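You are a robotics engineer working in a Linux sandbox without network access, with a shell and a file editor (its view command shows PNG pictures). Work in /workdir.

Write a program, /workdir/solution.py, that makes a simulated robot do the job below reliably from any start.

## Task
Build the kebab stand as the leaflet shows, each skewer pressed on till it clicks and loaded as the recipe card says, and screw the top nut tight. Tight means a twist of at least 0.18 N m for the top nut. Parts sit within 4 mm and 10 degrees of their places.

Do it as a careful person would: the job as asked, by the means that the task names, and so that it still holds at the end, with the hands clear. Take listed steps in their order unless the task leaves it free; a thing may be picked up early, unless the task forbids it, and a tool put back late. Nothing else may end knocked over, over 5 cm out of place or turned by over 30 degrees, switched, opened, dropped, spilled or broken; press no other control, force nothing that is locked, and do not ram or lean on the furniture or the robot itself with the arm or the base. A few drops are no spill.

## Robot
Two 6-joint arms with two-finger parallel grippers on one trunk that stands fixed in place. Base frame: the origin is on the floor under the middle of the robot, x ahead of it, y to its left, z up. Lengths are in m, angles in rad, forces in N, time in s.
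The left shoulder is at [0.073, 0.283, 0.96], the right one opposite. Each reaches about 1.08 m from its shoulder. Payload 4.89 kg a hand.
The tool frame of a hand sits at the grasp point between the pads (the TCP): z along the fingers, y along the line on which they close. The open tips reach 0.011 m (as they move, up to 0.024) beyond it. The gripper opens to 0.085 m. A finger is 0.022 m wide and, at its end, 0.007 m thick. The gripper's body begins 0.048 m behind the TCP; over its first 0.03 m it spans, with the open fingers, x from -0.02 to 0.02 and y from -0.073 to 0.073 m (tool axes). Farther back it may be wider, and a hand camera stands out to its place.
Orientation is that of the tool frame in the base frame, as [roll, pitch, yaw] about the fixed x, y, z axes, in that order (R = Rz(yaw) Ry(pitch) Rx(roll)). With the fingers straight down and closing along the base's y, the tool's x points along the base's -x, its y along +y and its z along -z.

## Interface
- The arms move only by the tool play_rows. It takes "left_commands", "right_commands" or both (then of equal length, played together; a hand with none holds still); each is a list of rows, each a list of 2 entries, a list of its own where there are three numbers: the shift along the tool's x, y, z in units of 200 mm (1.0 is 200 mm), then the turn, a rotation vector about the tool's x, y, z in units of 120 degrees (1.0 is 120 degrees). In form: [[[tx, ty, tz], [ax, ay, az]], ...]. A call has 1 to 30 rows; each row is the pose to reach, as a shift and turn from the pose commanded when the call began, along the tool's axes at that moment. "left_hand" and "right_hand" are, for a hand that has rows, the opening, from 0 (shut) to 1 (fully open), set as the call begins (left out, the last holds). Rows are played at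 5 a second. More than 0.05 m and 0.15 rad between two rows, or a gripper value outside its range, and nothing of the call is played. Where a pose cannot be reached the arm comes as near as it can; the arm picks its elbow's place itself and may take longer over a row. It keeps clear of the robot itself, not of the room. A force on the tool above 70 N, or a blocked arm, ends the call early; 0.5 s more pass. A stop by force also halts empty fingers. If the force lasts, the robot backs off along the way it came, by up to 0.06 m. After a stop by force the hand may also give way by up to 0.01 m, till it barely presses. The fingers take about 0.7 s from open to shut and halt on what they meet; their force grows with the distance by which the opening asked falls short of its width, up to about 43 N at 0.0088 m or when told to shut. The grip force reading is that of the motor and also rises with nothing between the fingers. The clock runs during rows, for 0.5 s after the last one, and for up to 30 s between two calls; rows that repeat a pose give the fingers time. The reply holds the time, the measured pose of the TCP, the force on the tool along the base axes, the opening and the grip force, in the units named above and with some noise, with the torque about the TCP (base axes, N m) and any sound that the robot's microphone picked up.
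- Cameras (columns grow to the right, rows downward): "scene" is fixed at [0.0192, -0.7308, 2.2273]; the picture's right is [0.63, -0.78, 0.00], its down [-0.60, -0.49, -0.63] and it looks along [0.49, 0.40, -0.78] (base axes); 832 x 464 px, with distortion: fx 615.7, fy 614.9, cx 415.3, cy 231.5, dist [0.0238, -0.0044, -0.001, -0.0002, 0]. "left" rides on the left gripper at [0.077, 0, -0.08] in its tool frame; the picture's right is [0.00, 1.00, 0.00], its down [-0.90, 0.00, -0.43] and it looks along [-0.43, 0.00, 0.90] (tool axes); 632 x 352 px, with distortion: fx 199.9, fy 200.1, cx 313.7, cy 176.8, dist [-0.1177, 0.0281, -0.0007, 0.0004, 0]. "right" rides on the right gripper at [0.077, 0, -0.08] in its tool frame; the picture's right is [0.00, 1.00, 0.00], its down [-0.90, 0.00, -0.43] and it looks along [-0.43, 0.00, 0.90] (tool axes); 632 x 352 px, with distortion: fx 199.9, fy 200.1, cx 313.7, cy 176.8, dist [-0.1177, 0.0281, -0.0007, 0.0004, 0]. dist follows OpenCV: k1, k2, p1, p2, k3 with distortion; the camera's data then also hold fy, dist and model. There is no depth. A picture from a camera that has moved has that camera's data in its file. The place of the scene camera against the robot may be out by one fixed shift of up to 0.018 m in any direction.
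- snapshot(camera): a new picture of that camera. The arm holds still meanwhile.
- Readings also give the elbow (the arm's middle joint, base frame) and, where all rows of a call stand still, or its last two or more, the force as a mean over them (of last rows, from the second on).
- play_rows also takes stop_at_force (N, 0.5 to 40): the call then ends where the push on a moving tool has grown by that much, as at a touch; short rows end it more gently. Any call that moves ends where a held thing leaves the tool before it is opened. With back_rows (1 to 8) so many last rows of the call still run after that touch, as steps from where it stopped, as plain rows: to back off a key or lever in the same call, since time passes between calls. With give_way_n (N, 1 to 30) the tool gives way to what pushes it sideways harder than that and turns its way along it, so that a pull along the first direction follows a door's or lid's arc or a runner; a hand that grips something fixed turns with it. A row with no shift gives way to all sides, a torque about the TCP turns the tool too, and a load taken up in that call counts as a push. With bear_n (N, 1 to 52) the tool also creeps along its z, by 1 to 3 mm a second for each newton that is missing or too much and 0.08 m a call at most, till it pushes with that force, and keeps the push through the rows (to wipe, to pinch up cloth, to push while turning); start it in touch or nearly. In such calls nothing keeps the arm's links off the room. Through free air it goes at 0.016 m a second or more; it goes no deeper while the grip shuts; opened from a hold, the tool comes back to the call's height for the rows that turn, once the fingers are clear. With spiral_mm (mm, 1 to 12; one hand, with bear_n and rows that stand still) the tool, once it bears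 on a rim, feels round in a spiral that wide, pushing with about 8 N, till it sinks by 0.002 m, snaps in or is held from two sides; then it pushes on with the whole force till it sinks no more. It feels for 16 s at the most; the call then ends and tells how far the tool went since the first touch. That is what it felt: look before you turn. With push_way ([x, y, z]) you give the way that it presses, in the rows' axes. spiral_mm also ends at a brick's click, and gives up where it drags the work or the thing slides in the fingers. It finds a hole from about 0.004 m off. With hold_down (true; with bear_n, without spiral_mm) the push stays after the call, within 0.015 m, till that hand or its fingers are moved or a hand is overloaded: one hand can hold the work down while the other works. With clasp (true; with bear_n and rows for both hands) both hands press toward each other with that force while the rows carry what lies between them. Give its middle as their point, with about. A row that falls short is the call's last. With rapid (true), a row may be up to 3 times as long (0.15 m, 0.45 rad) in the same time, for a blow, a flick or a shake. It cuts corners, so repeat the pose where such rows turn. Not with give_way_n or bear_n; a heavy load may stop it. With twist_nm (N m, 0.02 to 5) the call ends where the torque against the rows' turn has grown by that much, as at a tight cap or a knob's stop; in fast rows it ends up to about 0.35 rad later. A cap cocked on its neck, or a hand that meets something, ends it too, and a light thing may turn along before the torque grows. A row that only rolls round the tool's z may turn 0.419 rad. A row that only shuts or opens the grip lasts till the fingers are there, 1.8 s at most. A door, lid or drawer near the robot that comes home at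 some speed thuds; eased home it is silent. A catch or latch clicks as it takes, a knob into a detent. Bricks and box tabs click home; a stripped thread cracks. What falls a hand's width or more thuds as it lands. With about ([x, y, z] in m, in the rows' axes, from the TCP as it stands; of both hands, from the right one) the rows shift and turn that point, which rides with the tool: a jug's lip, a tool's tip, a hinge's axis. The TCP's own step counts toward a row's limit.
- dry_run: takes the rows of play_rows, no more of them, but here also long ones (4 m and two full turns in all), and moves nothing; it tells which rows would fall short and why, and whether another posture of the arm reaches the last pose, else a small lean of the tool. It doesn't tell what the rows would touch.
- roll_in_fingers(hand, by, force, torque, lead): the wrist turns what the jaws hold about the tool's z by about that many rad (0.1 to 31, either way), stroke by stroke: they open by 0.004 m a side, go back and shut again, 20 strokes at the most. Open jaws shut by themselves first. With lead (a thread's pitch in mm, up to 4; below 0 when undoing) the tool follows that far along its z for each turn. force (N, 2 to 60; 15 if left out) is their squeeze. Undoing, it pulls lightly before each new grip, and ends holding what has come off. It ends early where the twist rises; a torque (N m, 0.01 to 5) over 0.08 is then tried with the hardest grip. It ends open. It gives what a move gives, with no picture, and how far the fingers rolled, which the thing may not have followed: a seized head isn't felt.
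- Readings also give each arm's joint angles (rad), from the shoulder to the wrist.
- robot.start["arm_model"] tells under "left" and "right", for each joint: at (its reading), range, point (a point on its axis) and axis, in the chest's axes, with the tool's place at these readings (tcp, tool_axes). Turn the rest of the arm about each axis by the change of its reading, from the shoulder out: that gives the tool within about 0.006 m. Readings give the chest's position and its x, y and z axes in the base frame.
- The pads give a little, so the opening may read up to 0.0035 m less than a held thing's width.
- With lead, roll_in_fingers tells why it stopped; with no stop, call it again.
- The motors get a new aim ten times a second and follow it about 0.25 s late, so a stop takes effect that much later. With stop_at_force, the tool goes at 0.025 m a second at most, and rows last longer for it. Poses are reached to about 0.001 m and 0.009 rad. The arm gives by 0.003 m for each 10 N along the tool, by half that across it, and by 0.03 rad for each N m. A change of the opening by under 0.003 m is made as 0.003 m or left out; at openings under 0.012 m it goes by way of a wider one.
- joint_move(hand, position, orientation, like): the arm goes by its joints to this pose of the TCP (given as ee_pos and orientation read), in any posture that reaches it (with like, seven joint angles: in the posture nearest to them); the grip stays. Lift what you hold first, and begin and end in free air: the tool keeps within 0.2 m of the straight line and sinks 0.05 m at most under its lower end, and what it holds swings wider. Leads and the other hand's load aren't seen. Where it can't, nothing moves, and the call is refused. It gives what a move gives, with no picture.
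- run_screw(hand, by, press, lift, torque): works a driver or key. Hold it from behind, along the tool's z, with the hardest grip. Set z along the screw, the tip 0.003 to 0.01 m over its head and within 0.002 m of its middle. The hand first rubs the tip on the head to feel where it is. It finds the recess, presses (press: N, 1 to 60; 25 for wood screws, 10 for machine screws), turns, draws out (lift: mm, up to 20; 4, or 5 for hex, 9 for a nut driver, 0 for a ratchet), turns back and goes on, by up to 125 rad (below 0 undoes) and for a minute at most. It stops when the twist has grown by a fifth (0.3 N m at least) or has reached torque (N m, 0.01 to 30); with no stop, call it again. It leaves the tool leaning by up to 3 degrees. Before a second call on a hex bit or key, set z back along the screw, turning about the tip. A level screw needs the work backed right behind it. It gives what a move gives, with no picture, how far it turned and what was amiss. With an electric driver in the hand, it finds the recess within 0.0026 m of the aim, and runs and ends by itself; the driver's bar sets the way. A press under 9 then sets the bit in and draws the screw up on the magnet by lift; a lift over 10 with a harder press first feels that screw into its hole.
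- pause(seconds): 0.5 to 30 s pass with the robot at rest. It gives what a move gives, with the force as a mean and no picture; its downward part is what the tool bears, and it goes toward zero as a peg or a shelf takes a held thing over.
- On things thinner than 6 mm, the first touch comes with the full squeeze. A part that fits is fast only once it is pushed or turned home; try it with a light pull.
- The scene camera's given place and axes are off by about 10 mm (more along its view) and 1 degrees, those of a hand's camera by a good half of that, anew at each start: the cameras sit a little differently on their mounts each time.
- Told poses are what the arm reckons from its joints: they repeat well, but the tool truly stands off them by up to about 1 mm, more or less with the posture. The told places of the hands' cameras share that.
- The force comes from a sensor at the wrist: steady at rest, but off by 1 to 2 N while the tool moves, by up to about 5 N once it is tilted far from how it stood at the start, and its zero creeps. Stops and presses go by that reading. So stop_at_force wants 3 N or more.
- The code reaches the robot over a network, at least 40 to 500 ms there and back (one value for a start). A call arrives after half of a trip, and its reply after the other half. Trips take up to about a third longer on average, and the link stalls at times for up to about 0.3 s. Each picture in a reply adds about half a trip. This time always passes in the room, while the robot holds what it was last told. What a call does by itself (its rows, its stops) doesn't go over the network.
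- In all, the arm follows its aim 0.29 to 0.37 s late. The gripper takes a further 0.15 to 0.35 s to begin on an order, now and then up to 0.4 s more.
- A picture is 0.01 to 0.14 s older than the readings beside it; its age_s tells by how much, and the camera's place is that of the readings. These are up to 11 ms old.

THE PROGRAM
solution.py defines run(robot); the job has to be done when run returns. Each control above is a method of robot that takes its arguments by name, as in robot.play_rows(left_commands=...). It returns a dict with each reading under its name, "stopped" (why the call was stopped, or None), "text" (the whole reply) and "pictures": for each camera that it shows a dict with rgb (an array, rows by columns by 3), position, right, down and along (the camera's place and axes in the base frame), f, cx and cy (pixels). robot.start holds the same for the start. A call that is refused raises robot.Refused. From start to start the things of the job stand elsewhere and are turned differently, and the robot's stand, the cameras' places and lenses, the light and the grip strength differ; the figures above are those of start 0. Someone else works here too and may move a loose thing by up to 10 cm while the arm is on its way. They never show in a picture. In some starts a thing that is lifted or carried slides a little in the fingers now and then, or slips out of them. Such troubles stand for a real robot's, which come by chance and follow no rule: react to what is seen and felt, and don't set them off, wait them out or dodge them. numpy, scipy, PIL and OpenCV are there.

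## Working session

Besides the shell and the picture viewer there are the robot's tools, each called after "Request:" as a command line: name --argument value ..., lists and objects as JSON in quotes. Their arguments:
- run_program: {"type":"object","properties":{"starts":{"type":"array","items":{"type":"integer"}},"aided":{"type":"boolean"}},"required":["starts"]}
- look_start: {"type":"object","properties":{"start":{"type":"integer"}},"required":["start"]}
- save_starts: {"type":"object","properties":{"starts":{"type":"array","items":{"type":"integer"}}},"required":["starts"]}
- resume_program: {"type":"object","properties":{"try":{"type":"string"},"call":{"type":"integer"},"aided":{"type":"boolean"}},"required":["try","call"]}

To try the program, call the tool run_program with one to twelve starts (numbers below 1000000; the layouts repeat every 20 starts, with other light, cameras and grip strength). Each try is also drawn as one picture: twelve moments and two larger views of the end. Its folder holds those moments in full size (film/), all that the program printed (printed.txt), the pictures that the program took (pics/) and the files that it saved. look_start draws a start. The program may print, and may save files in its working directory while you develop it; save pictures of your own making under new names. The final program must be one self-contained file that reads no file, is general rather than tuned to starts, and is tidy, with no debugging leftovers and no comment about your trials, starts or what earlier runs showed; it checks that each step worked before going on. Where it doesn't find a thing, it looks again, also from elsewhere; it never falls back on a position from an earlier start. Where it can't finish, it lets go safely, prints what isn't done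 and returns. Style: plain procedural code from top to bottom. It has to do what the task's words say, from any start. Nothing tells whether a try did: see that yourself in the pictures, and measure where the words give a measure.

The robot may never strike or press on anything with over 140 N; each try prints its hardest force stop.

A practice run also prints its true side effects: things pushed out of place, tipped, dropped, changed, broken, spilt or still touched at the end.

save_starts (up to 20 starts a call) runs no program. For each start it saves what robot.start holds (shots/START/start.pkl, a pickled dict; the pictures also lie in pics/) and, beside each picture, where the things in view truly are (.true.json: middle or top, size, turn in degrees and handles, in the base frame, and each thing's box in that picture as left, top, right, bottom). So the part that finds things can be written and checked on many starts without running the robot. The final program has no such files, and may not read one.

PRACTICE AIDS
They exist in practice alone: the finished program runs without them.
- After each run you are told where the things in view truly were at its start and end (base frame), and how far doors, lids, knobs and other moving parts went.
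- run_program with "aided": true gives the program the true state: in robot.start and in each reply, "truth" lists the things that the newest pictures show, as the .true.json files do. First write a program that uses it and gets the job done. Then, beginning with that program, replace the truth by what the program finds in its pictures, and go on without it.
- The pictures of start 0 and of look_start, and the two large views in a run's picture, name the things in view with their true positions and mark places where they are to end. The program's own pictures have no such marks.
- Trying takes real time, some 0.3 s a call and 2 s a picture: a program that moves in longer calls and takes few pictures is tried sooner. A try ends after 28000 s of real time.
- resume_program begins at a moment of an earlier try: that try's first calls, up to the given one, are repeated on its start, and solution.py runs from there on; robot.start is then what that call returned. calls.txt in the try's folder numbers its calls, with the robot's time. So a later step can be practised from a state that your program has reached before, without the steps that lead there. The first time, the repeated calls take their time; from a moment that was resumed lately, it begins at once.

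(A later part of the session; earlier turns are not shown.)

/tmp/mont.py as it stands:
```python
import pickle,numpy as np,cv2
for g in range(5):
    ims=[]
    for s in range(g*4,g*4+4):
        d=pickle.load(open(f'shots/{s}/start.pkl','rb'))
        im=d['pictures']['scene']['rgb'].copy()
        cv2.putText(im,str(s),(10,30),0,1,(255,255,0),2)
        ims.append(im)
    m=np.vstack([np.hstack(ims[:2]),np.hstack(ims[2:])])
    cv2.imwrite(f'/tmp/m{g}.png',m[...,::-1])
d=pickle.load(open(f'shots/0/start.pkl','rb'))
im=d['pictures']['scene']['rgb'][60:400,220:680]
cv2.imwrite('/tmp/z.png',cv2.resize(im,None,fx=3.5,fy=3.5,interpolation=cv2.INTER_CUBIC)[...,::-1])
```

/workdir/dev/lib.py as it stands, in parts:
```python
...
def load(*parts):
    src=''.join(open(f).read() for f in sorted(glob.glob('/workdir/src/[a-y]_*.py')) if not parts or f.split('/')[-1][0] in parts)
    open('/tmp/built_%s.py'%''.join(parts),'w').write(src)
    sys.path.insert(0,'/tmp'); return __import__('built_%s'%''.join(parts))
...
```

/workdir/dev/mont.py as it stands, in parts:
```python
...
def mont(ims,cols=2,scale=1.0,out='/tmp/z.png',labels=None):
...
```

View /workdir/start0/pics/000_scene.png

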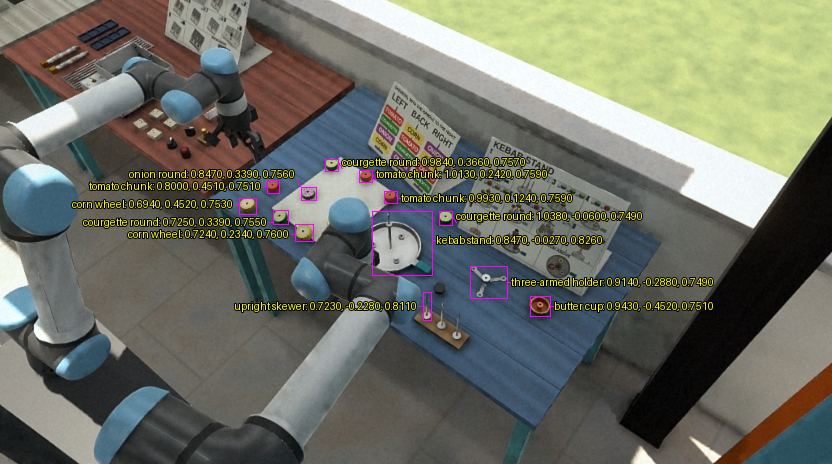

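```bash
cd /workdir; cat dev/mont.py dev/cam.py; ls runs/007_start10 runs/007_start10/pics | head -60; cat runs/007_start10/printed.txt | cut -c1-260 | head -150
```

```text
import sys,pickle,cv2,numpy as np
def mont(ims,cols=2,scale=1.0,out='/tmp/z.png',labels=None):
    ims=[cv2.resize(i,None,fx=scale,fy=scale,interpolation=cv2.INTER_CUBIC if scale>1 else cv2.INTER_AREA) if scale!=1 else i.copy() for i in ims]
    h=max(i.shape[0] for i in ims); w=max(i.shape[1] for i in ims)
    rows=(len(ims)+cols-1)//cols
    M=np.zeros((rows*h,cols*w,3),np.uint8)
    for k,i in enumerate(ims):
        i=np.ascontiguousarray(i)
        if labels: cv2.putText(i,str(labels[k]),(4,16),0,0.5,(255,255,0),1)
        M[k//cols*h:k//cols*h+i.shape[0],k%cols*w:k%cols*w+i.shape[1]]=i
    cv2.imwrite(out,M[...,::-1])
if __name__=='__main__':
    L=pickle.load(open(sys.argv[1]+'/log.pkl','rb'))
    idx=[int(a) for a in sys.argv[2].split(',')]
    mont([L[i]['pic']['rgb'] for i in idx],int(sys.argv[4]) if len(sys.argv)>4 else 2,float(sys.argv[3]) if len(sys.argv)>3 else 1.3,labels=[f"{i} {L[i]['tag']}" for i in idx])
import numpy as np, cv2, pickle, json
from scipy.spatial.transform import Rotation as Rot
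from scipy.optimize import least_squares
from scipy import ndimage as ndi
from mont import mont
def campose(pic, corr=np.zeros(6)):
    R=np.column_stack([pic['right'],pic['down'],pic['along']]); R=Rot.from_matrix(R).as_matrix()
    return np.array(pic['position'])+R@corr[:3], R@Rot.from_rotvec(corr[3:]).as_matrix()
def proj(pic,P,corr=np.zeros(6)):
    c,R=campose(pic,corr); q=(np.asarray(P,float)-c)@R
    x=q[...,0]/q[...,2]; y=q[...,1]/q[...,2]; r2=x*x+y*y
    k1,k2,p1,p2,k3=pic['dist']; d=1+r2*(k1+r2*(k2+r2*k3))
    return np.stack([pic['f']*(x*d+2*p1*x*y+p2*(r2+2*x*x))+pic['cx'], pic['fy']*(y*d+p1*(r2+2*y*y)+2*p2*x*y)+pic['cy']],-1)
def ray(pic,uv,corr=np.zeros(6)):
    c,R=campose(pic,corr)
    K=np.array([[pic['f'],0,pic['cx']],[0,pic['fy'],pic['cy']],[0,0,1]])
    n=cv2.undistortPointsIter(np.array(uv,float).reshape(-1,1,2),K,np.array(pic['dist'],float),None,None,(3,50,1e-9)).reshape(-1,2)
    d=np.c_[n,np.ones(len(n))]@R.T
    return c,d/np.linalg.norm(d,axis=1)[:,None]
def ortho(pic,c,half,res,corr=np.zeros(6),u=(0,-1,0),v=(-1,0,0)):
    n=int(round(half/res)); g=np.arange(-n,n+1)*res
    P=np.asarray(c)+g[None,:,None]*np.array(u)+g[:,None,None]*np.array(v)
    uv=proj(pic,P,corr).astype(np.float32)
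    return cv2.remap(pic['rgb'],uv[...,0],uv[...,1],cv2.INTER_CUBIC)
runs/007_start10:
calls.txt
film
film.png
log.pkl
pics
printed.txt
solution.py

runs/007_start10/pics:
000_left.json
000_left.png
000_right.json
000_right.png
000_scene.json
000_scene.png
012_right.json
012_right.png
025_right.json
025_right.png
027_right.json
027_right.png
038_right.json
038_right.png
048_right.json
048_right.png
049_right.json
049_right.png
059_right.json
059_right.png
070_right.json
070_right.png
071_right.json
071_right.png
079_right.json
079_right.png
082_right.json
082_right.png
085_right.json
085_right.png
088_right.json
088_right.png
089_right.json
089_right.png
097_right.json
097_right.png
100_right.json
100_right.png
103_right.json
103_right.png
106_right.json
106_right.png
107_right.json
107_right.png
goto left [0.6  0.35 1.05] err mm [-0.2 -0.3  0.1] rot mrad [ 0.6 -1.  -0.6] F [0.6, 0.0, 0.0] w 0.0852 0.0 stop None t 1.4 real 1.0 []
goto right [ 0.692 -0.215  0.95 ] err mm [-0.3  0.  -0.2] rot mrad [-0.6  3.  -0.4] F [0.2, 0.3, -0.1] w 0.0212 0.1 stop None t 3.8 real 1.7 []
goto right [ 0.692 -0.215  0.832] err mm [-0.2  0.3 -0.2] rot mrad [-0.6  3.  -0.4] F [-0.3, 0.5, 0.3] w 0.0212 0.1 stop None t 5.5 real 1.6 []
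    7.1 [0.6918, -0.2147, 0.8319] [-3.141, -0.001, -3.142] F [-0.3, 0.4, 0.2] T [-0.09, -0.04, 0.0] w 0.0048 30.9 []
goto right [ 0.692 -0.215  0.85 ] err mm [-0.4  0.1  0.1] rot mrad [-0.6  1.  -0.4] F [0.5, 0.2, -0.9] w 0.0048 30.7 stop None t 8.6 real 2.0 []
goto right [ 0.692 -0.215  0.96 ] err mm [-0.4  0.   0.3] rot mrad [-0.6  3.  -0.4] F [0.0, 0.4, -0.6] w 0.0048 31.7 stop None t 10.4 real 2.0 []
goto right [ 0.692 -0.215  1.01 ] err mm [-0.7 -0.1  0.7] rot mrad [-0.6  3.  -0.4] F [-0.1, 0.2, -0.3] w 0.0048 31.1 stop None t 11.9 real 1.6 []
goto right [ 0.842  -0.0205  1.01  ] err mm [-3.6 -2.1  0.3] rot mrad [ 0.4 -3.4 -9.3] F [-0.8, 0.2, 0.2] w 0.0048 30.9 stop None t 14.3 real 2.7 []
goto right [ 0.842  -0.0205  0.852 ] err mm [-2.7 -2.8 -0.6] rot mrad [ 0.4 -3.4 -9.3] F [-0.1, 0.2, -0.3] w 0.0048 31.6 stop None t 16.3 real 2.2 []
snap 0 right over2 real 0.9
goto right [ 0.842  -0.0205  0.825 ] err mm [-2.8 -2.6 22. ] rot mrad [ 0.4 -3.4 -9.3] F [-0.1, -0.2, 0.9] w 0.0048 31.0 stop stopped in row 4 (right hand): the force on the tool changed by as much as was asked; the commanded pose now lies on the row's line, a
    18.7 [0.8392, -0.0231, 0.847] [-3.14, 0.003, -2.54] F [-0.1, -0.2, 0.9] T [0.0, 0.0, 0.01] w 0.0048 31.0 ['stopped in row 4 (right hand): the force on the tool changed']
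    20.9 [0.8394, -0.023, 0.847] [-3.14, 0.003, -2.54] F [-1.4, -0.9, 9.1] T [0.01, 0.08, 0.01] w 0.0048 31.4 []
    23.0 [0.8406, -0.0228, 0.8461] [-3.14, 0.012, -2.54] F [-1.3, -0.7, 19.8] T [0.08, 0.04, 0.01] w 0.0048 31.3 []
    25.2 [0.8404, -0.0227, 0.8433] [-3.136, 0.012, -2.539] F [-2.5, -2.1, 29.2] T [-0.01, 0.19, 0.02] w 0.0048 31.3 []
    27.4 [0.8406, -0.0226, 0.8431] [-3.136, 0.012, -2.539] F [-4.7, -3.0, 40.6] T [-0.02, 0.37, 0.03] w 0.0048 30.7 []
    29.6 [0.8411, -0.0226, 0.8431] [-3.14, 0.014, -2.538] F [-6.3, -3.1, 49.4] T [-0.01, 0.5, 0.03] w 0.0048 31.0 []
    30.9 [0.8411, -0.0223, 0.8431] [-3.137, 0.014, -2.538] F [-4.4, -3.5, 45.7] T [-0.11, 0.38, 0.02] w 0.0048 31.0 []
    33.2 [0.8424, -0.0215, 0.8421] [3.141, 0.017, -2.538] F [0.0, -0.2, 0.0] T [0.03, 0.01, 0.0] w 0.0208 0.1 []
    35.5 [0.8408, -0.0228, 0.9367] [-3.139, 0.009, -2.538] F [-0.3, -0.3, -0.2] T [0.05, -0.05, -0.01] w 0.0208 0.0 []
snap 1 right kebab real 0.9
TRUTH [('kebab stand', [0.79, -0.049, 0.826], -90.0, 0)]
snap 2 right upright real 1.2
TRUTH [('upright skewer', [0.842, -0.02, 0.817], -48.0, 0)]
goto right [ 0.6964 -0.265   0.95  ] err mm [0.2 0.3 0.2] rot mrad [-1.6  3.  -0.6] F [-0.2, 0.3, 0.3] w 0.0208 0.1 stop None t 39.5 real 2.0 []
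goto right [ 0.6964 -0.265   0.832 ] err mm [-0.6 -0.2  0.7] rot mrad [-1.6  3.   1.6] F [0.1, -0.1, 0.2] w 0.0208 0.0 stop None t 41.3 real 1.5 []
    42.9 [0.6958, -0.2651, 0.8328] [-3.14, -0.003, -3.14] F [-0.1, 0.0, 0.0] T [0.02, 0.01, 0.0] w 0.0048 31.1 []
goto right [ 0.6964 -0.265   0.85  ] err mm [-0.5 -0.1  1.2] rot mrad [-1.6  3.   1.6] F [0.4, -0.2, -0.4] w 0.0048 30.9 stop None t 44.4 real 1.7 []
goto right [ 0.6964 -0.265   0.96  ] err mm [0.5 0.1 0.7] rot mrad [-1.6  3.   1.6] F [0.1, 0.2, -1.0] w 0.0048 31.4 stop None t 46.2 real 1.8 []
goto right [ 0.6964 -0.265   1.01  ] err mm [0.1 0.3 0.7] rot mrad [-1.6  3.   1.6] F [0.2, -0.1, -0.7] w 0.0048 31.0 stop None t 47.7 real 1.6 []
goto right [0.764  0.0245 1.01  ] err mm [ 0.7  0.1 -0.3] rot mrad [-2.   4.2 -0.3] F [0.3, -0.2, -1.2] w 0.0048 30.7 stop None t 50.6 real 3.5 []
goto right [0.764  0.0245 0.852 ] err mm [-0.3 -0.4  0. ] rot mrad [-3.8  5.1 -0.3] F [0.4, -0.2, -0.4] w 0.0048 31.0 stop None t 52.6 real 2.1 []
snap 3 right over2 real 1.0
goto right [0.764  0.0245 0.825 ] err mm [-0.1  0.3 14. ] rot mrad [-2.   4.2 -0.3] F [0.3, -0.4, 0.7] w 0.0048 30.7 stop stopped in row 7 (right hand): the force on the tool changed by as much as was asked; the commanded pose now lies on the row's line, as fa
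    55.5 [0.7639, 0.0248, 0.839] [-3.138, -0.003, 2.705] F [0.3, -0.4, 0.7] T [0.14, 0.04, -0.01] w 0.0048 30.7 ['stopped in row 7 (right hand): the force on the tool changed']
    57.7 [0.7639, 0.025, 0.8389] [-3.14, -0.004, 2.707] F [-0.2, -0.7, 9.4] T [0.1, 0.13, 0.0] w 0.0048 30.9 []
    59.9 [0.7635, 0.0253, 0.8375] [3.141, -0.002, 2.707] F [-3.5, 1.1, 19.6] T [0.0, 0.15, 0.01] w 0.0048 31.0 ['heard: snap']
    61.3 [0.7636, 0.0254, 0.8374] [-3.14, -0.002, 2.707] F [-5.5, -0.7, 17.1] T [0.0, 0.11, 0.01] w 0.0048 30.8 []
    63.3 [0.7636, 0.0254, 0.8374] [-3.138, -0.003, 2.705] F [0.3, 0.1, 0.3] T [-0.02, 0.07, 0.01] w 0.0208 0.0 []
    65.7 [0.7643, 0.0244, 0.9488] [-3.14, -0.003, 2.705] F [0.4, -0.3, 0.2] T [0.03, 0.07, 0.0] w 0.0208 0.1 []
snap 4 right kebab real 1.2
TRUTH [('kebab stand', [0.79, -0.05, 0.826], -90.0, 0)]
snap 5 right upright real 1.0
TRUTH [('upright skewer', [0.842, -0.02, 0.817], -48.0, 0)]
goto right [ 0.7008 -0.315   0.95  ] err mm [-0.6 -0.5  0.4] rot mrad [-0.6  2.   0.6] F [0.2, 0.0, 0.0] w 0.0208 0.0 stop None t 69.9 real 2.3 []
goto right [ 0.7008 -0.315   0.832 ] err mm [-0.4 -0.3  0. ] rot mrad [-0.6  2.   0.6] F [0.4, -0.8, 0.3] w 0.0208 0.1 stop None t 71.7 real 1.2 []
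    73.5 [0.7003, -0.3153, 0.832] [-3.141, -0.002, -3.141] F [0.4, -0.6, 0.5] T [0.09, 0.09, -0.01] w 0.0048 30.5 []
goto right [ 0.7008 -0.315   0.85  ] err mm [-0.6 -0.2 -0.2] rot mrad [-0.6  2.   0.6] F [0.1, 0.2, -0.7] w 0.0048 30.8 stop None t 75.0 real 1.8 []
goto right [ 0.7008 -0.315   0.96  ] err mm [-0.7 -0.1  0.4] rot mrad [-0.6  2.  -1.6] F [0.2, 0.2, -1.1] w 0.0048 30.4 stop None t 76.8 real 1.9 []
goto right [ 0.764  -0.0655  0.96  ] err mm [ 0.2  0.  -0.2] rot mrad [ 2.   4.2 -4.7] F [0.1, -0.5, -0.9] w 0.0048 31.1 stop None t 79.6 real 3.3 []
goto right [ 0.764  -0.0655  0.852 ] err mm [-0.4 -0.1 -0.2] rot mrad [2.4 3.3 3.3] F [0.0, -0.3, -0.2] w 0.0048 30.7 stop None t 81.4 real 2.0 []
snap 6 right over2 real 1.0
goto right [ 0.764  -0.0655  0.825 ] err mm [-0.7 -0.4 13.3] rot mrad [2.4 3.3 3.3] F [0.4, -0.1, 1.1] w 0.0048 30.8 stop stopped in row 7 (right hand): the force on the tool changed by as much as was asked; the commanded pose now lies on the row's line, as fa
    84.2 [0.7633, -0.0659, 0.8383] [3.138, -0.002, -2.702] F [0.4, -0.1, 1.1] T [0.03, 0.05, -0.01] w 0.0048 30.8 ['stopped in row 7 (right hand): the force on the tool changed']
    86.4 [0.764, -0.0653, 0.8383] [3.14, 0.0, -2.702] F [-0.2, -0.6, 9.8] T [0.04, 0.13, -0.01] w 0.0048 31.2 []
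    88.6 [0.7653, -0.0648, 0.8378] [-3.142, 0.005, -2.702] F [-0.2, -0.9, 18.4] T [0.01, 0.09, -0.01] w 0.0048 31.3 []
    90.8 [0.7638, -0.0655, 0.8333] [3.14, 0.015, -2.702] F [-9.7, -4.9, 28.8] T [0.17, -0.18, 0.01] w 0.0048 31.3 ['heard: snap']
    92.1 [0.7639, -0.0655, 0.8333] [3.14, 0.014, -2.702] F [-9.1, -4.6, 26.9] T [0.16, -0.19, -0.01] w 0.0048 30.9 []
    94.5 [0.7639, -0.0656, 0.8335] [3.141, 0.019, -2.702] F [0.4, -0.2, 1.0] T [0.02, 0.09, -0.01] w 0.0208 0.1 []
    97.0 [0.7647, -0.0645, 0.9398] [3.14, 0.0, -2.702] F [0.3, -0.8, -0.3] T [0.11, 0.06, -0.03] w 0.0208 0.0 []
snap 7 right kebab real 1.3
TRUTH [('kebab stand', [0.791, -0.049, 0.826], -90.0, 0)]
snap 8 right upright real 0.9
TRUTH [('upright skewer', [0.842, -0.02, 0.817], -48.0, 0)]
goto right [0.634 0.029 0.97 ] err mm [ 0.9  1.1 -0.1] rot mrad [-3.6 -3.  -3.6] F [0.0, -0.2, -0.1] w 0.064 0.1 stop None t 100.2 real 1.7 []
goto right [0.634 0.029 0.768] err mm [ 0.7  0.  -0.1] rot mrad [-3.6 -2.  -3.6] F [0.3, -0.4, 0.1] w 0.064 0.2 stop None t 102.7 real 1.7 []
    104.9 [0.6347, 0.0289, 0.7682] [-3.136, 0.002, 3.138] F [0.4, -0.6, 0.2] T [0.05, 0.08, -0.01] w 0.048 9.7 []
    106.2 [0.6347, 0.0289, 0.7682] [-3.136, 0.002, 3.138] F [0.2, -0.6, 0.2] T [0.04, 0.05, -0.01] w 0.048 9.4 []
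goto right [0.634 0.029 0.97 ] err mm [ 0.6  0.  -0.1] rot mrad [-3.6 -2.  -3.6] F [0.3, -0.2, -0.5] w 0.048 9.1 stop None t 108.6 real 2.7 []
snap 9 right held real 1.4
goto right [ 0.764  -0.0655  0.97  ] err mm [ 0.7 -0.6 -0.8] rot mrad [-3.1  3.  -5.7] F [0.3, 0.0, -0.4] w 0.048 9.5 stop None t 111.4 real 2.6 []
goto right [ 0.764  -0.0655  0.915 ] err mm [ 0.1  0.3 -0.3] rot mrad [-4.1  0.3 -6.7] F [0.1, -0.1, -0.3] w 0.048 9.5 stop None t 113.0 real 1.8 []
snap 10 right over real 0.9
goto right [ 0.764  -0.0655  0.838 ] err mm [ 0.6  0.3 -0.1] rot mrad [-4.1  0.3 -6.7] F [0.4, -0.3, 0.1] w 0.048 9.8 stop None t 117.7 real 4.6 []
    117.7 [0.7646, -0.0652, 0.8379] [-3.138, -0.002, -2.712] F [0.4, -0.3, 0.1] T [0.03, 0.07, 0.0] w 0.048 9.8 []
snap 11 right on real 1.4
    120.2 [0.7646, -0.0653, 0.8381] [-3.138, -0.002, -2.712] F [0.4, -0.4, 0.6] T [0.03, 0.08, 0.0] w 0.06 0.1 []
    122.6 [0.7644, -0.0657, 0.9581] [-3.138, -0.002, -2.711] F [0.0, -0.2, -0.1] T [0.01, 0.04, -0.02] w 0.06 0.0 []
snap 12 right corn real 0.9
TRUTH [('corn wheel', [0.669, 0.131, 0.761], 28.0, 0), ('corn wheel', [0.764, -0.066, 0.781], 46.0, 0), ('corn wheel', [0.664, 0.253, 0.761], -164.0, 0)]
snap 13 right kebab real 0.9
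TRUTH [('kebab stand', [0.791, -0.049, 0.826], -90.0, 0)]
goto right [0.669 0.131 0.97 ] err mm [-0.4 -0.6  0.2] rot mrad [1.6 5.  1.6] F [0.8, -0.4, 0.0] w 0.064 0.0 stop None t 126.3 real 2.0 []
goto right [0.669 0.131 0.776] err mm [-0.3 -0.4  0.4] rot mrad [1.6 7.  1.6] F [0.0, -0.7, 0.1] w 0.064 0.0 stop None t 128.5 real 2.0 []
    130.1 [0.6687, 0.1306, 0.7763] [3.138, -0.005, -3.14] F [-0.1, -0.8, 0.0] T [0.1, 0.0, 0.01] w 0.0476 6.6 []
    131.4 [0.6687, 0.1306, 0.7763] [3.138, -0.005, -3.14] F [-0.1, -0.9, 0.1] T [0.1, 0.01, 0.0] w 0.0476 7.0 []
goto right [0.669 0.131 0.97 ] err mm [-0.5 -0.4  0. ] rot mrad [3.6 5.  1.6] F [0.4, -0.3, -0.3] w 0.0476 6.3 stop None t 133.6 real 2.9 []
snap 14 right held real 1.5
goto right [ 0.766  -0.0655  0.97  ] err mm [-0.2 -0.8  0. ] rot mrad [ 2.3 -1.1 -1.7] F [0.1, 0.0, -0.6] w 0.0476 7.1 stop None t 136.6 real 2.7 []
goto right [ 0.766  -0.0655  0.915 ] err mm [-0.1 -0.3 -0.3] rot mrad [ 1.4  0.7 -1.7] F [0.3, -0.3, 0.4] w 0.0476 6.4 stop None t 138.1 real 1.6 []
snap 15 right over real 1.0
goto right [ 0.766  -0.0655  0.838 ] err mm [-0.4  0.1  0. ] rot mrad [ 1.4  0.7 -1.7] F [-0.3, -0.3, 0.1] w 0.0476 6.4 stop None t 142.9 real 6.3 []
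    142.9 [0.7656, -0.0654, 0.838] [3.14, 0.0, -2.707] F [-0.3, -0.3, 0.1] T [0.03, 0.06, 0.01] w 0.0476 6.4 []
snap 16 right on real 1.5
    145.4 [0.7656, -0.0654, 0.838] [3.14, 0.002, -2.704] F [0.4, -0.4, 0.4] T [0.05, 0.06, 0.01] w 0.06 0.1 []
    147.8 [0.7656, -0.0658, 0.9578] [3.14, 0.002, -2.704] F [0.3, -0.8, -0.2] T [0.11, 0.06, -0.01] w 0.06 0.1 []
snap 17 right corn real 0.8
TRUTH [('corn wheel', [0.766, -0.065, 0.807], 54.0, 0), ('corn wheel', [0.764, -0.066, 0.781], 46.0, 0), ('corn wheel', [0.664, 0.253, 0.761], -164.0, 0)]
snap 18 right kebab real 1.0
TRUTH [('kebab stand', [0.791, -0.049, 0.826], -90.0, 0)]
```

```bash
cd /workdir/dev; python3 - <<'E'
import pickle
for r in ['003','004','005','006','007','008','009','010']:
    try:
        L=pickle.load(open('../runs/%s_start10/log.pkl'%r,'rb'))
        print(r,[(i,l['tag']) for i,l in enumerate(L)])
    except Exception as e: print(r,e)
E
python3 mont.py ../runs/007_start10 3,7,9,10,11,15 1.3 2
```

```text
003 [(0, 'a'), (1, 'yaw0.8'), (2, 'yaw1.6'), (3, 'yaw2.4'), (4, 'yaw1.2'), (5, 'yaw0.0'), (6, 'yaw-0.8'), (7, 'yaw-1.6'), (8, 'yaw-2.4'), (9, 'yaw-1.2'), (10, 'b'), (11, 'c'), (12, ''), (13, 'upright skewer'), (14, 'upright skewer'), (15, 'three-armed holder'), (16, 'three-armed holder'), (17, 'butter cup'), (18, 'butter cup'), (19, '')]
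004 [(0, 'skew'), (1, 'skewtop'), (2, 'nut'), (3, 'cup'), (4, 'nut top'), (5, 'holder'), (6, 'post'), (7, 'pegs')]
005 [(0, 'pre'), (1, 'held'), (2, 'lifted'), (3, 'over'), (4, 'over'), (5, 'over2'), (6, 'over2'), (7, 'touch'), (8, 'touch'), (9, 'pressed'), (10, 'pressed'), (11, 'after'), (12, 'after')]
006 [(0, 'g1.0 yaw0.0'), (1, 'g1.0'), (2, 'g0.5 yaw0.0'), (3, 'g0.5'), (4, 'g0.0 yaw0.0'), (5, 'g0.0'), (6, 'g0.0 yaw1.6'), (7, 'g0.0'), (8, 'g0.5 yaw1.6'), (9, 'g0.5'), (10, 'g1.0 yaw1.6'), (11, 'g1.0'), (12, 'g0.5 yaw0.0'), (13, 'g0.5'), (14, 'g0.5 yaw-1.6'), (15, 'g0.5')]
007 [(0, 'over2'), (1, 'kebab'), (2, 'upright'), (3, 'over2'), (4, 'kebab'), (5, 'upright'), (6, 'over2'), (7, 'kebab'), (8, 'upright'), (9, 'held'), (10, 'over'), (11, 'on'), (12, 'corn'), (13, 'kebab'), (14, 'held'), (15, 'over'), (16, 'on'), (17, 'corn'), (18, 'kebab')]
008 [(0, 'kebab'), (1, 'pre'), (2, 'held'), (3, 'over'), (4, 'on'), (5, 'spiral'), (6, 'three'), (7, 'kebab'), (8, 'pre'), (9, 'held'), (10, 'over'), (11, 'on'), (12, 'butter'), (13, 'kebab'), (14, 'pre'), (15, 'held'), (16, 'over'), (17, 'on')]
009 [(0, 'kebab'), (1, 'pre'), (2, 'held'), (3, 'over'), (4, 'on'), (5, 'three'), (6, 'kebab'), (7, 'pre'), (8, 'held'), (9, 'over'), (10, 'on'), (11, 'butter'), (12, 'kebab'), (13, 'pre'), (14, 'held'), (15, 'over'), (16, 'on'), (17, 'kebab'), (18, 'kebab'), (19, 'kebab'), (20, 'kebab'), (21, 'kebab'), (22, 'rolled')]
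010 [(0, 'kebab'), (1, 'butter'), (2, 'pre'), (3, 'held'), (4, 'over'), (5, 'on'), (6, 'butter'), (7, 'kebab'), (8, 'pre'), (9, 'held'), (10, 'over'), (11, 'on'), (12, 'start'), (13, 'kebab'), (14, 'kebab'), (15, 'kebab'), (16, 'kebab'), (17, 'kebab'), (18, 'kebab'), (19, 'kebab'), (20, 'rolled')]
```

View /tmp/z.png

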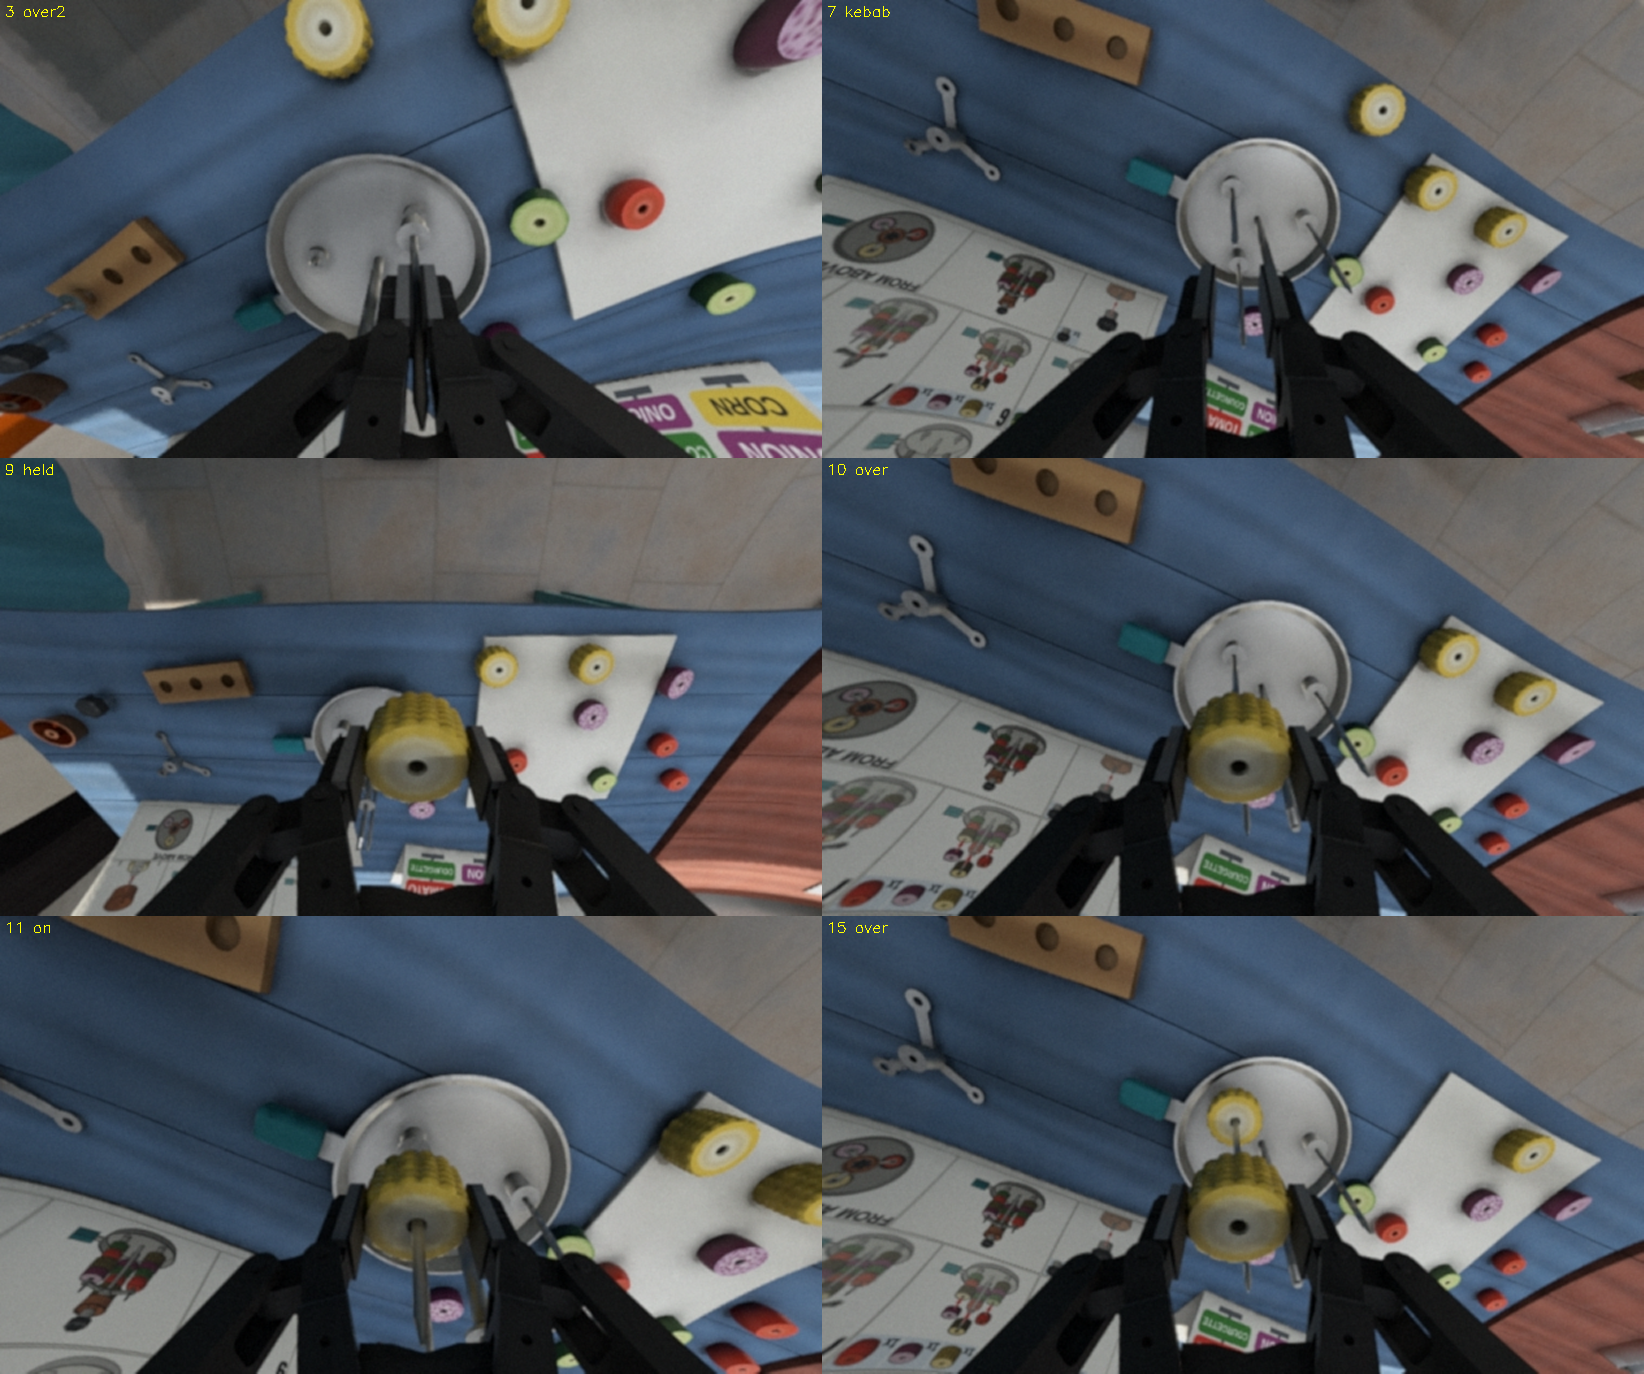

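```bash
cd /workdir/dev; python3 - <<'E'
import pickle
from mont import mont
A=pickle.load(open('../runs/009_start10/log.pkl','rb')); B=pickle.load(open('../runs/010_start10/log.pkl','rb'))
sel=[A[2],A[3],A[4],B[3],B[4],B[7],B[9],B[10],B[11]]
mont([l['pic']['rgb'] for l in sel],3,0.95,labels=[l['tag'] for l in sel])
E
cut -c1-230 ../runs/010_start10/printed.txt | tail -62; cat e7.py
```

```text
snap 0 right kebab real 0.8
TRUTH [('kebab stand', [0.791, -0.049, 0.826], -90.0, 0)]
goto right [ 0.78 -0.5   0.96] err mm [ 0.  -0.2  1.4] rot mrad [-3.6  0.  -1.6] F [0.2, -0.2, 0.1] w 0.072 0.0 stop None t 182.8 real 3.0 []
snap 1 right butter real 0.9
TRUTH [('butter cup', [0.779, -0.531, 0.751], -178.0, 0)]
goto right [ 0.779 -0.531  0.96 ] err mm [-0.1  0.6  1.4] rot mrad [-3.6  0.  -1.6] F [0.7, 0.1, -0.1] w 0.072 0.0 stop None t 184.8 real 1.1 []
goto right [ 0.779 -0.531  0.766] err mm [-0.5  0.   1.3] rot mrad [-3.6  0.  -1.6] F [0.2, 0.0, 0.0] w 0.072 0.1 stop None t 187.0 real 1.5 []
snap 2 right pre real 1.1
    189.3 [0.7786, -0.531, 0.7678] [-3.138, 0.0, 3.14] F [0.4, 0.0, 0.1] T [-0.01, 0.07, -0.01] w 0.0536 19.8 []
goto right [ 0.779 -0.531  0.96 ] err mm [-0.2  0.2  1.5] rot mrad [-3.6  0.  -1.6] F [0.1, 0.2, -0.9] w 0.0536 19.6 stop None t 192.4 real 3.3 []
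snap 3 right held real 0.9
goto right [ 0.7907 -0.02    0.96  ] err mm [-0.9  0.4  0.1] rot mrad [-3.6  0.  -1.6] F [0.6, -0.8, -0.7] w 0.0536 19.1 stop None t 196.8 real 4.6 []
goto right [ 0.7907 -0.02    0.946 ] err mm [-0.6  0.3 -0.5] rot mrad [-3.6  0.  -1.6] F [0.5, 0.0, -0.5] w 0.0536 19.5 stop None t 198.2 real 1.9 []
snap 4 right over real 1.0
goto right [ 0.7907 -0.02    0.895 ] err mm [-0.3  0.5 10.5] rot mrad [-3.6  0.  -1.6] F [0.4, -0.1, 0.7] w 0.0536 19.5 stop stopped in row 11 (right hand): the force on the tool changed by as much as was asked; the commanded pose
    201.9 [0.7904, -0.0195, 0.9055] [-3.138, 0.0, 3.14] F [0.4, -0.1, 0.7] T [0.01, 0.06, 0.0] w 0.0536 19.5 ['stopped in row 11 (right hand): the force on the tool change']
snap 5 right on real 1.5
    204.1 [0.7903, -0.0195, 0.9055] [-3.138, 0.0, 3.14] F [0.4, -0.4, 0.5] T [0.05, 0.06, 0.0] w 0.0684 0.1 []
    206.0 [0.7904, -0.0195, 0.9656] [-3.138, 0.0, 3.14] F [0.5, -0.5, 0.1] T [0.07, 0.09, -0.02] w 0.0684 0.0 []
snap 6 right butter real 0.9
TRUTH [('butter cup', [0.791, -0.02, 0.889], -177.0, 0)]
snap 7 right kebab real 1.0
TRUTH [('kebab stand', [0.791, -0.049, 0.826], -90.0, 0)]
goto right [ 0.7295 -0.4382  0.96  ] err mm [ 0.9 -0.3  0.2] rot mrad [0.7 5.2 4.7] F [0.2, -0.2, 0.0] w 0.0516 0.0 stop None t 210.6 real 2.3 []
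goto right [ 0.7295 -0.4382  0.775 ] err mm [ 0.5 -0.2 -0.1] rot mrad [-1.2  6.   6.7] F [0.3, 0.1, 0.2] w 0.0516 0.0 stop None t 212.8 real 1.5 []
snap 8 right pre real 0.7
    215.1 [0.7301, -0.4385, 0.7752] [-3.14, -0.005, 2.712] F [0.4, 0.1, 0.6] T [0.01, 0.07, 0.0] w 0.034 33.7 []
goto right [ 0.7295 -0.4382  0.96  ] err mm [ 0.7 -0.5  0.1] rot mrad [-1.2  6.   6.7] F [0.0, -0.2, -0.3] w 0.0336 33.7 stop None t 217.3 real 2.0 []
snap 9 right held real 0.9
goto left [0.7  0.25 1.05] err mm [0.2 0.5 0.1] rot mrad [ 1.  -1.5  0.9] F [0.2, 0.3, 0.2] w 0.0852 0.0 stop None t 221.9 real 3.7 []
goto left [0.79 0.13 0.96] err mm [ 0.3  0.4 -0.3] rot mrad [-0.   4.1 -2.8] F [1.3, 0.6, 0.0] w 0.0852 0.0 stop None t 224.1 real 2.2 []
goto right [ 0.7907 -0.02    0.96  ] err mm [-0.  -0.3 -0.6] rot mrad [-0.6 -2.   3.6] F [-0.3, -0.2, -0.4] w 0.0336 33.4 stop None t 227.4 real 3.1 []
goto right [ 0.7907 -0.02    0.953 ] err mm [-0.  -0.3  0.3] rot mrad [-0.6 -2.   1.6] F [0.3, -0.4, 0.2] w 0.0336 33.3 stop None t 228.8 real 1.2 []
snap 10 right over real 0.8
goto right [ 0.7907 -0.02    0.93  ] err mm [ 0.6  0.3 11.3] rot mrad [-0.6 -2.   1.6] F [0.8, -0.1, 0.6] w 0.0336 33.3 stop stopped in row 6 (right hand): the force on the tool changed by as much as was asked; the commanded pose 
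    231.6 [0.7913, -0.0197, 0.9413] [-3.141, 0.002, -3.14] F [0.8, -0.1, 0.6] T [0.04, 0.09, -0.01] w 0.0336 33.3 ['stopped in row 6 (right hand): the force on the tool changed']
snap 11 right on real 1.2
    233.7 [0.7912, -0.0197, 0.9413] [-3.141, 0.003, -3.14] F [2.5, 2.4, 5.0] T [-0.04, 0.14, -0.01] w 0.0336 33.8 []
snap 12 left start real 2.4
    264.1 [0.7902, -0.02, 0.941] [-3.141, -0.002, -3.137] F [0.3, -0.3, 0.2] T [0.03, 0.05, -0.03] w 0.0492 0.1 ['fingers rolled: 6.283', 'strokes: 4']
snap 13 left kebab real 1.5
TRUTH [('kebab stand', [0.791, -0.049, 0.826], -90.0, 0)]
    295.2 [0.7901, -0.0198, 0.9408] [3.131, -0.009, -3.134] F [0.0, -0.5, -0.1] T [0.05, -0.01, -0.01] w 0.0492 0.1 ['fingers rolled: 6.283', 'strokes: 4']
snap 14 left kebab real 1.4
TRUTH [('kebab stand', [0.791, -0.049, 0.826], -90.0, 0)]
    327.1 [0.7903, -0.0195, 0.9404] [3.135, -0.007, -3.128] F [0.8, -0.3, -0.5] T [0.04, 0.11, -0.03] w 0.0492 0.1 ['fingers rolled: 6.283', 'strokes: 4']
snap 15 left kebab real 1.4
TRUTH [('kebab stand', [0.79, -0.049, 0.826], -89.0, 0)]
    359.6 [0.7897, -0.0192, 0.9389] [3.133, -0.005, -3.117] F [0.2, -0.2, -0.2] T [0.02, 0.03, -0.04] w 0.0504 0.1 ['fingers rolled: 6.283', 'strokes: 4']
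snap 16 left kebab real 1.4
TRUTH [('kebab stand', [0.79, -0.049, 0.826], -90.0, 0)]
    391.2 [0.7894, -0.019, 0.9386] [3.135, -0.007, -3.12] F [0.9, -0.3, 0.3] T [0.03, 0.14, -0.03] w 0.0504 0.1 ['fingers rolled: 6.283', 'strokes: 4']
snap 17 left kebab real 1.3
TRUTH [('kebab stand', [0.79, -0.048, 0.826], -90.0, 0)]
    422.9 [0.7887, -0.0179, 0.9386] [3.136, -0.005, -3.117] F [0.0, -0.3, 0.7] T [0.03, 0.02, -0.03] w 0.0504 0.1 ['fingers rolled: 6.283', 'strokes: 4']
snap 18 left kebab real 1.3
TRUTH [('kebab stand', [0.789, -0.047, 0.826], -90.0, 0)]
    436.9 [0.7886, -0.0181, 0.9385] [3.14, -0.007, 2.859] F [0.5, -0.8, 0.6] T [0.09, 0.08, -0.04] w 0.0504 0.1 ['fingers rolled: 0.157', 'strokes: 2', 'stopped: the twist at the wrist rose to the torque asked for']
snap 19 left kebab real 0.9
TRUTH [('kebab stand', [0.787, -0.047, 0.826], -93.0, 0)]
snap 20 right rolled real 1.0
def run(robot):
    robot.start=robot.pause(seconds=0.5)
    init(robot)
    h='right'
    c,a=post(h)
    c=c+[-0.0003,-0.0005]
    R=ori(0)
    for k in range(3):
        goto(h,[0.78,-0.5,0.96],R,grip=0.85)
        hp=truth(h,'butter')[0]['centre'][:2]
        goto(h,[*hp,0.96],R,grip=0.85)
        goto(h,[*hp,0.766],R); snap(h,'pre')
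        stay(h,1,grip=0.048/0.085); 
        r=goto(h,[*hp,0.96],R,step=0.02); snap(h,'held')
        if not r['stopped']: break
    goto(h,[*c,0.96],R); goto(h,[*c,0.946],R); snap(h,'over')
    r=goto(h,[*c,0.895],R,step=0.005,hold=0,stop_at_force=4); show(r,h); snap(h,'on')
    stay(h,1,grip=0.8); up(h,0.06); truth(h,'butter'); c,a=post(h)
    c=c+[-0.0003,-0.0005]
    hp=[0.7295,-0.4382]
    R=ori(np.radians(-25))
    goto(h,[*hp,0.96],R,grip=0.6)
    goto(h,[*hp,0.775],R); snap(h,'pre')
    stay(h,1,grip=0.0); 
    goto(h,[*hp,0.96],R); snap(h,'held')
    R=ori(0)
    goto('left',[0.70,0.25,1.05],ori(-1.57,0.3))
    goto('left',[0.79,0.13,0.96],ori(-1.57,0.9))
    goto(h,[*c,0.96],R); goto(h,[*c,0.953],R); snap(h,'over')
    r=goto(h,[*c,0.93],R,step=0.003,hold=0,stop_at_force=4); show(r,h); snap(h,'on')
    r=stay(h,3,bear_n=5); snap('left','start')
    for k in range(8):
        r=robot.roll_in_fingers(hand=h,by=6.28,force=15,torque=0.25,lead=1.0); show(r,h); post('left')
        if abs(r['fingers rolled']-6.28)>0.1: break
    snap(h,'rolled')
    dump()
```

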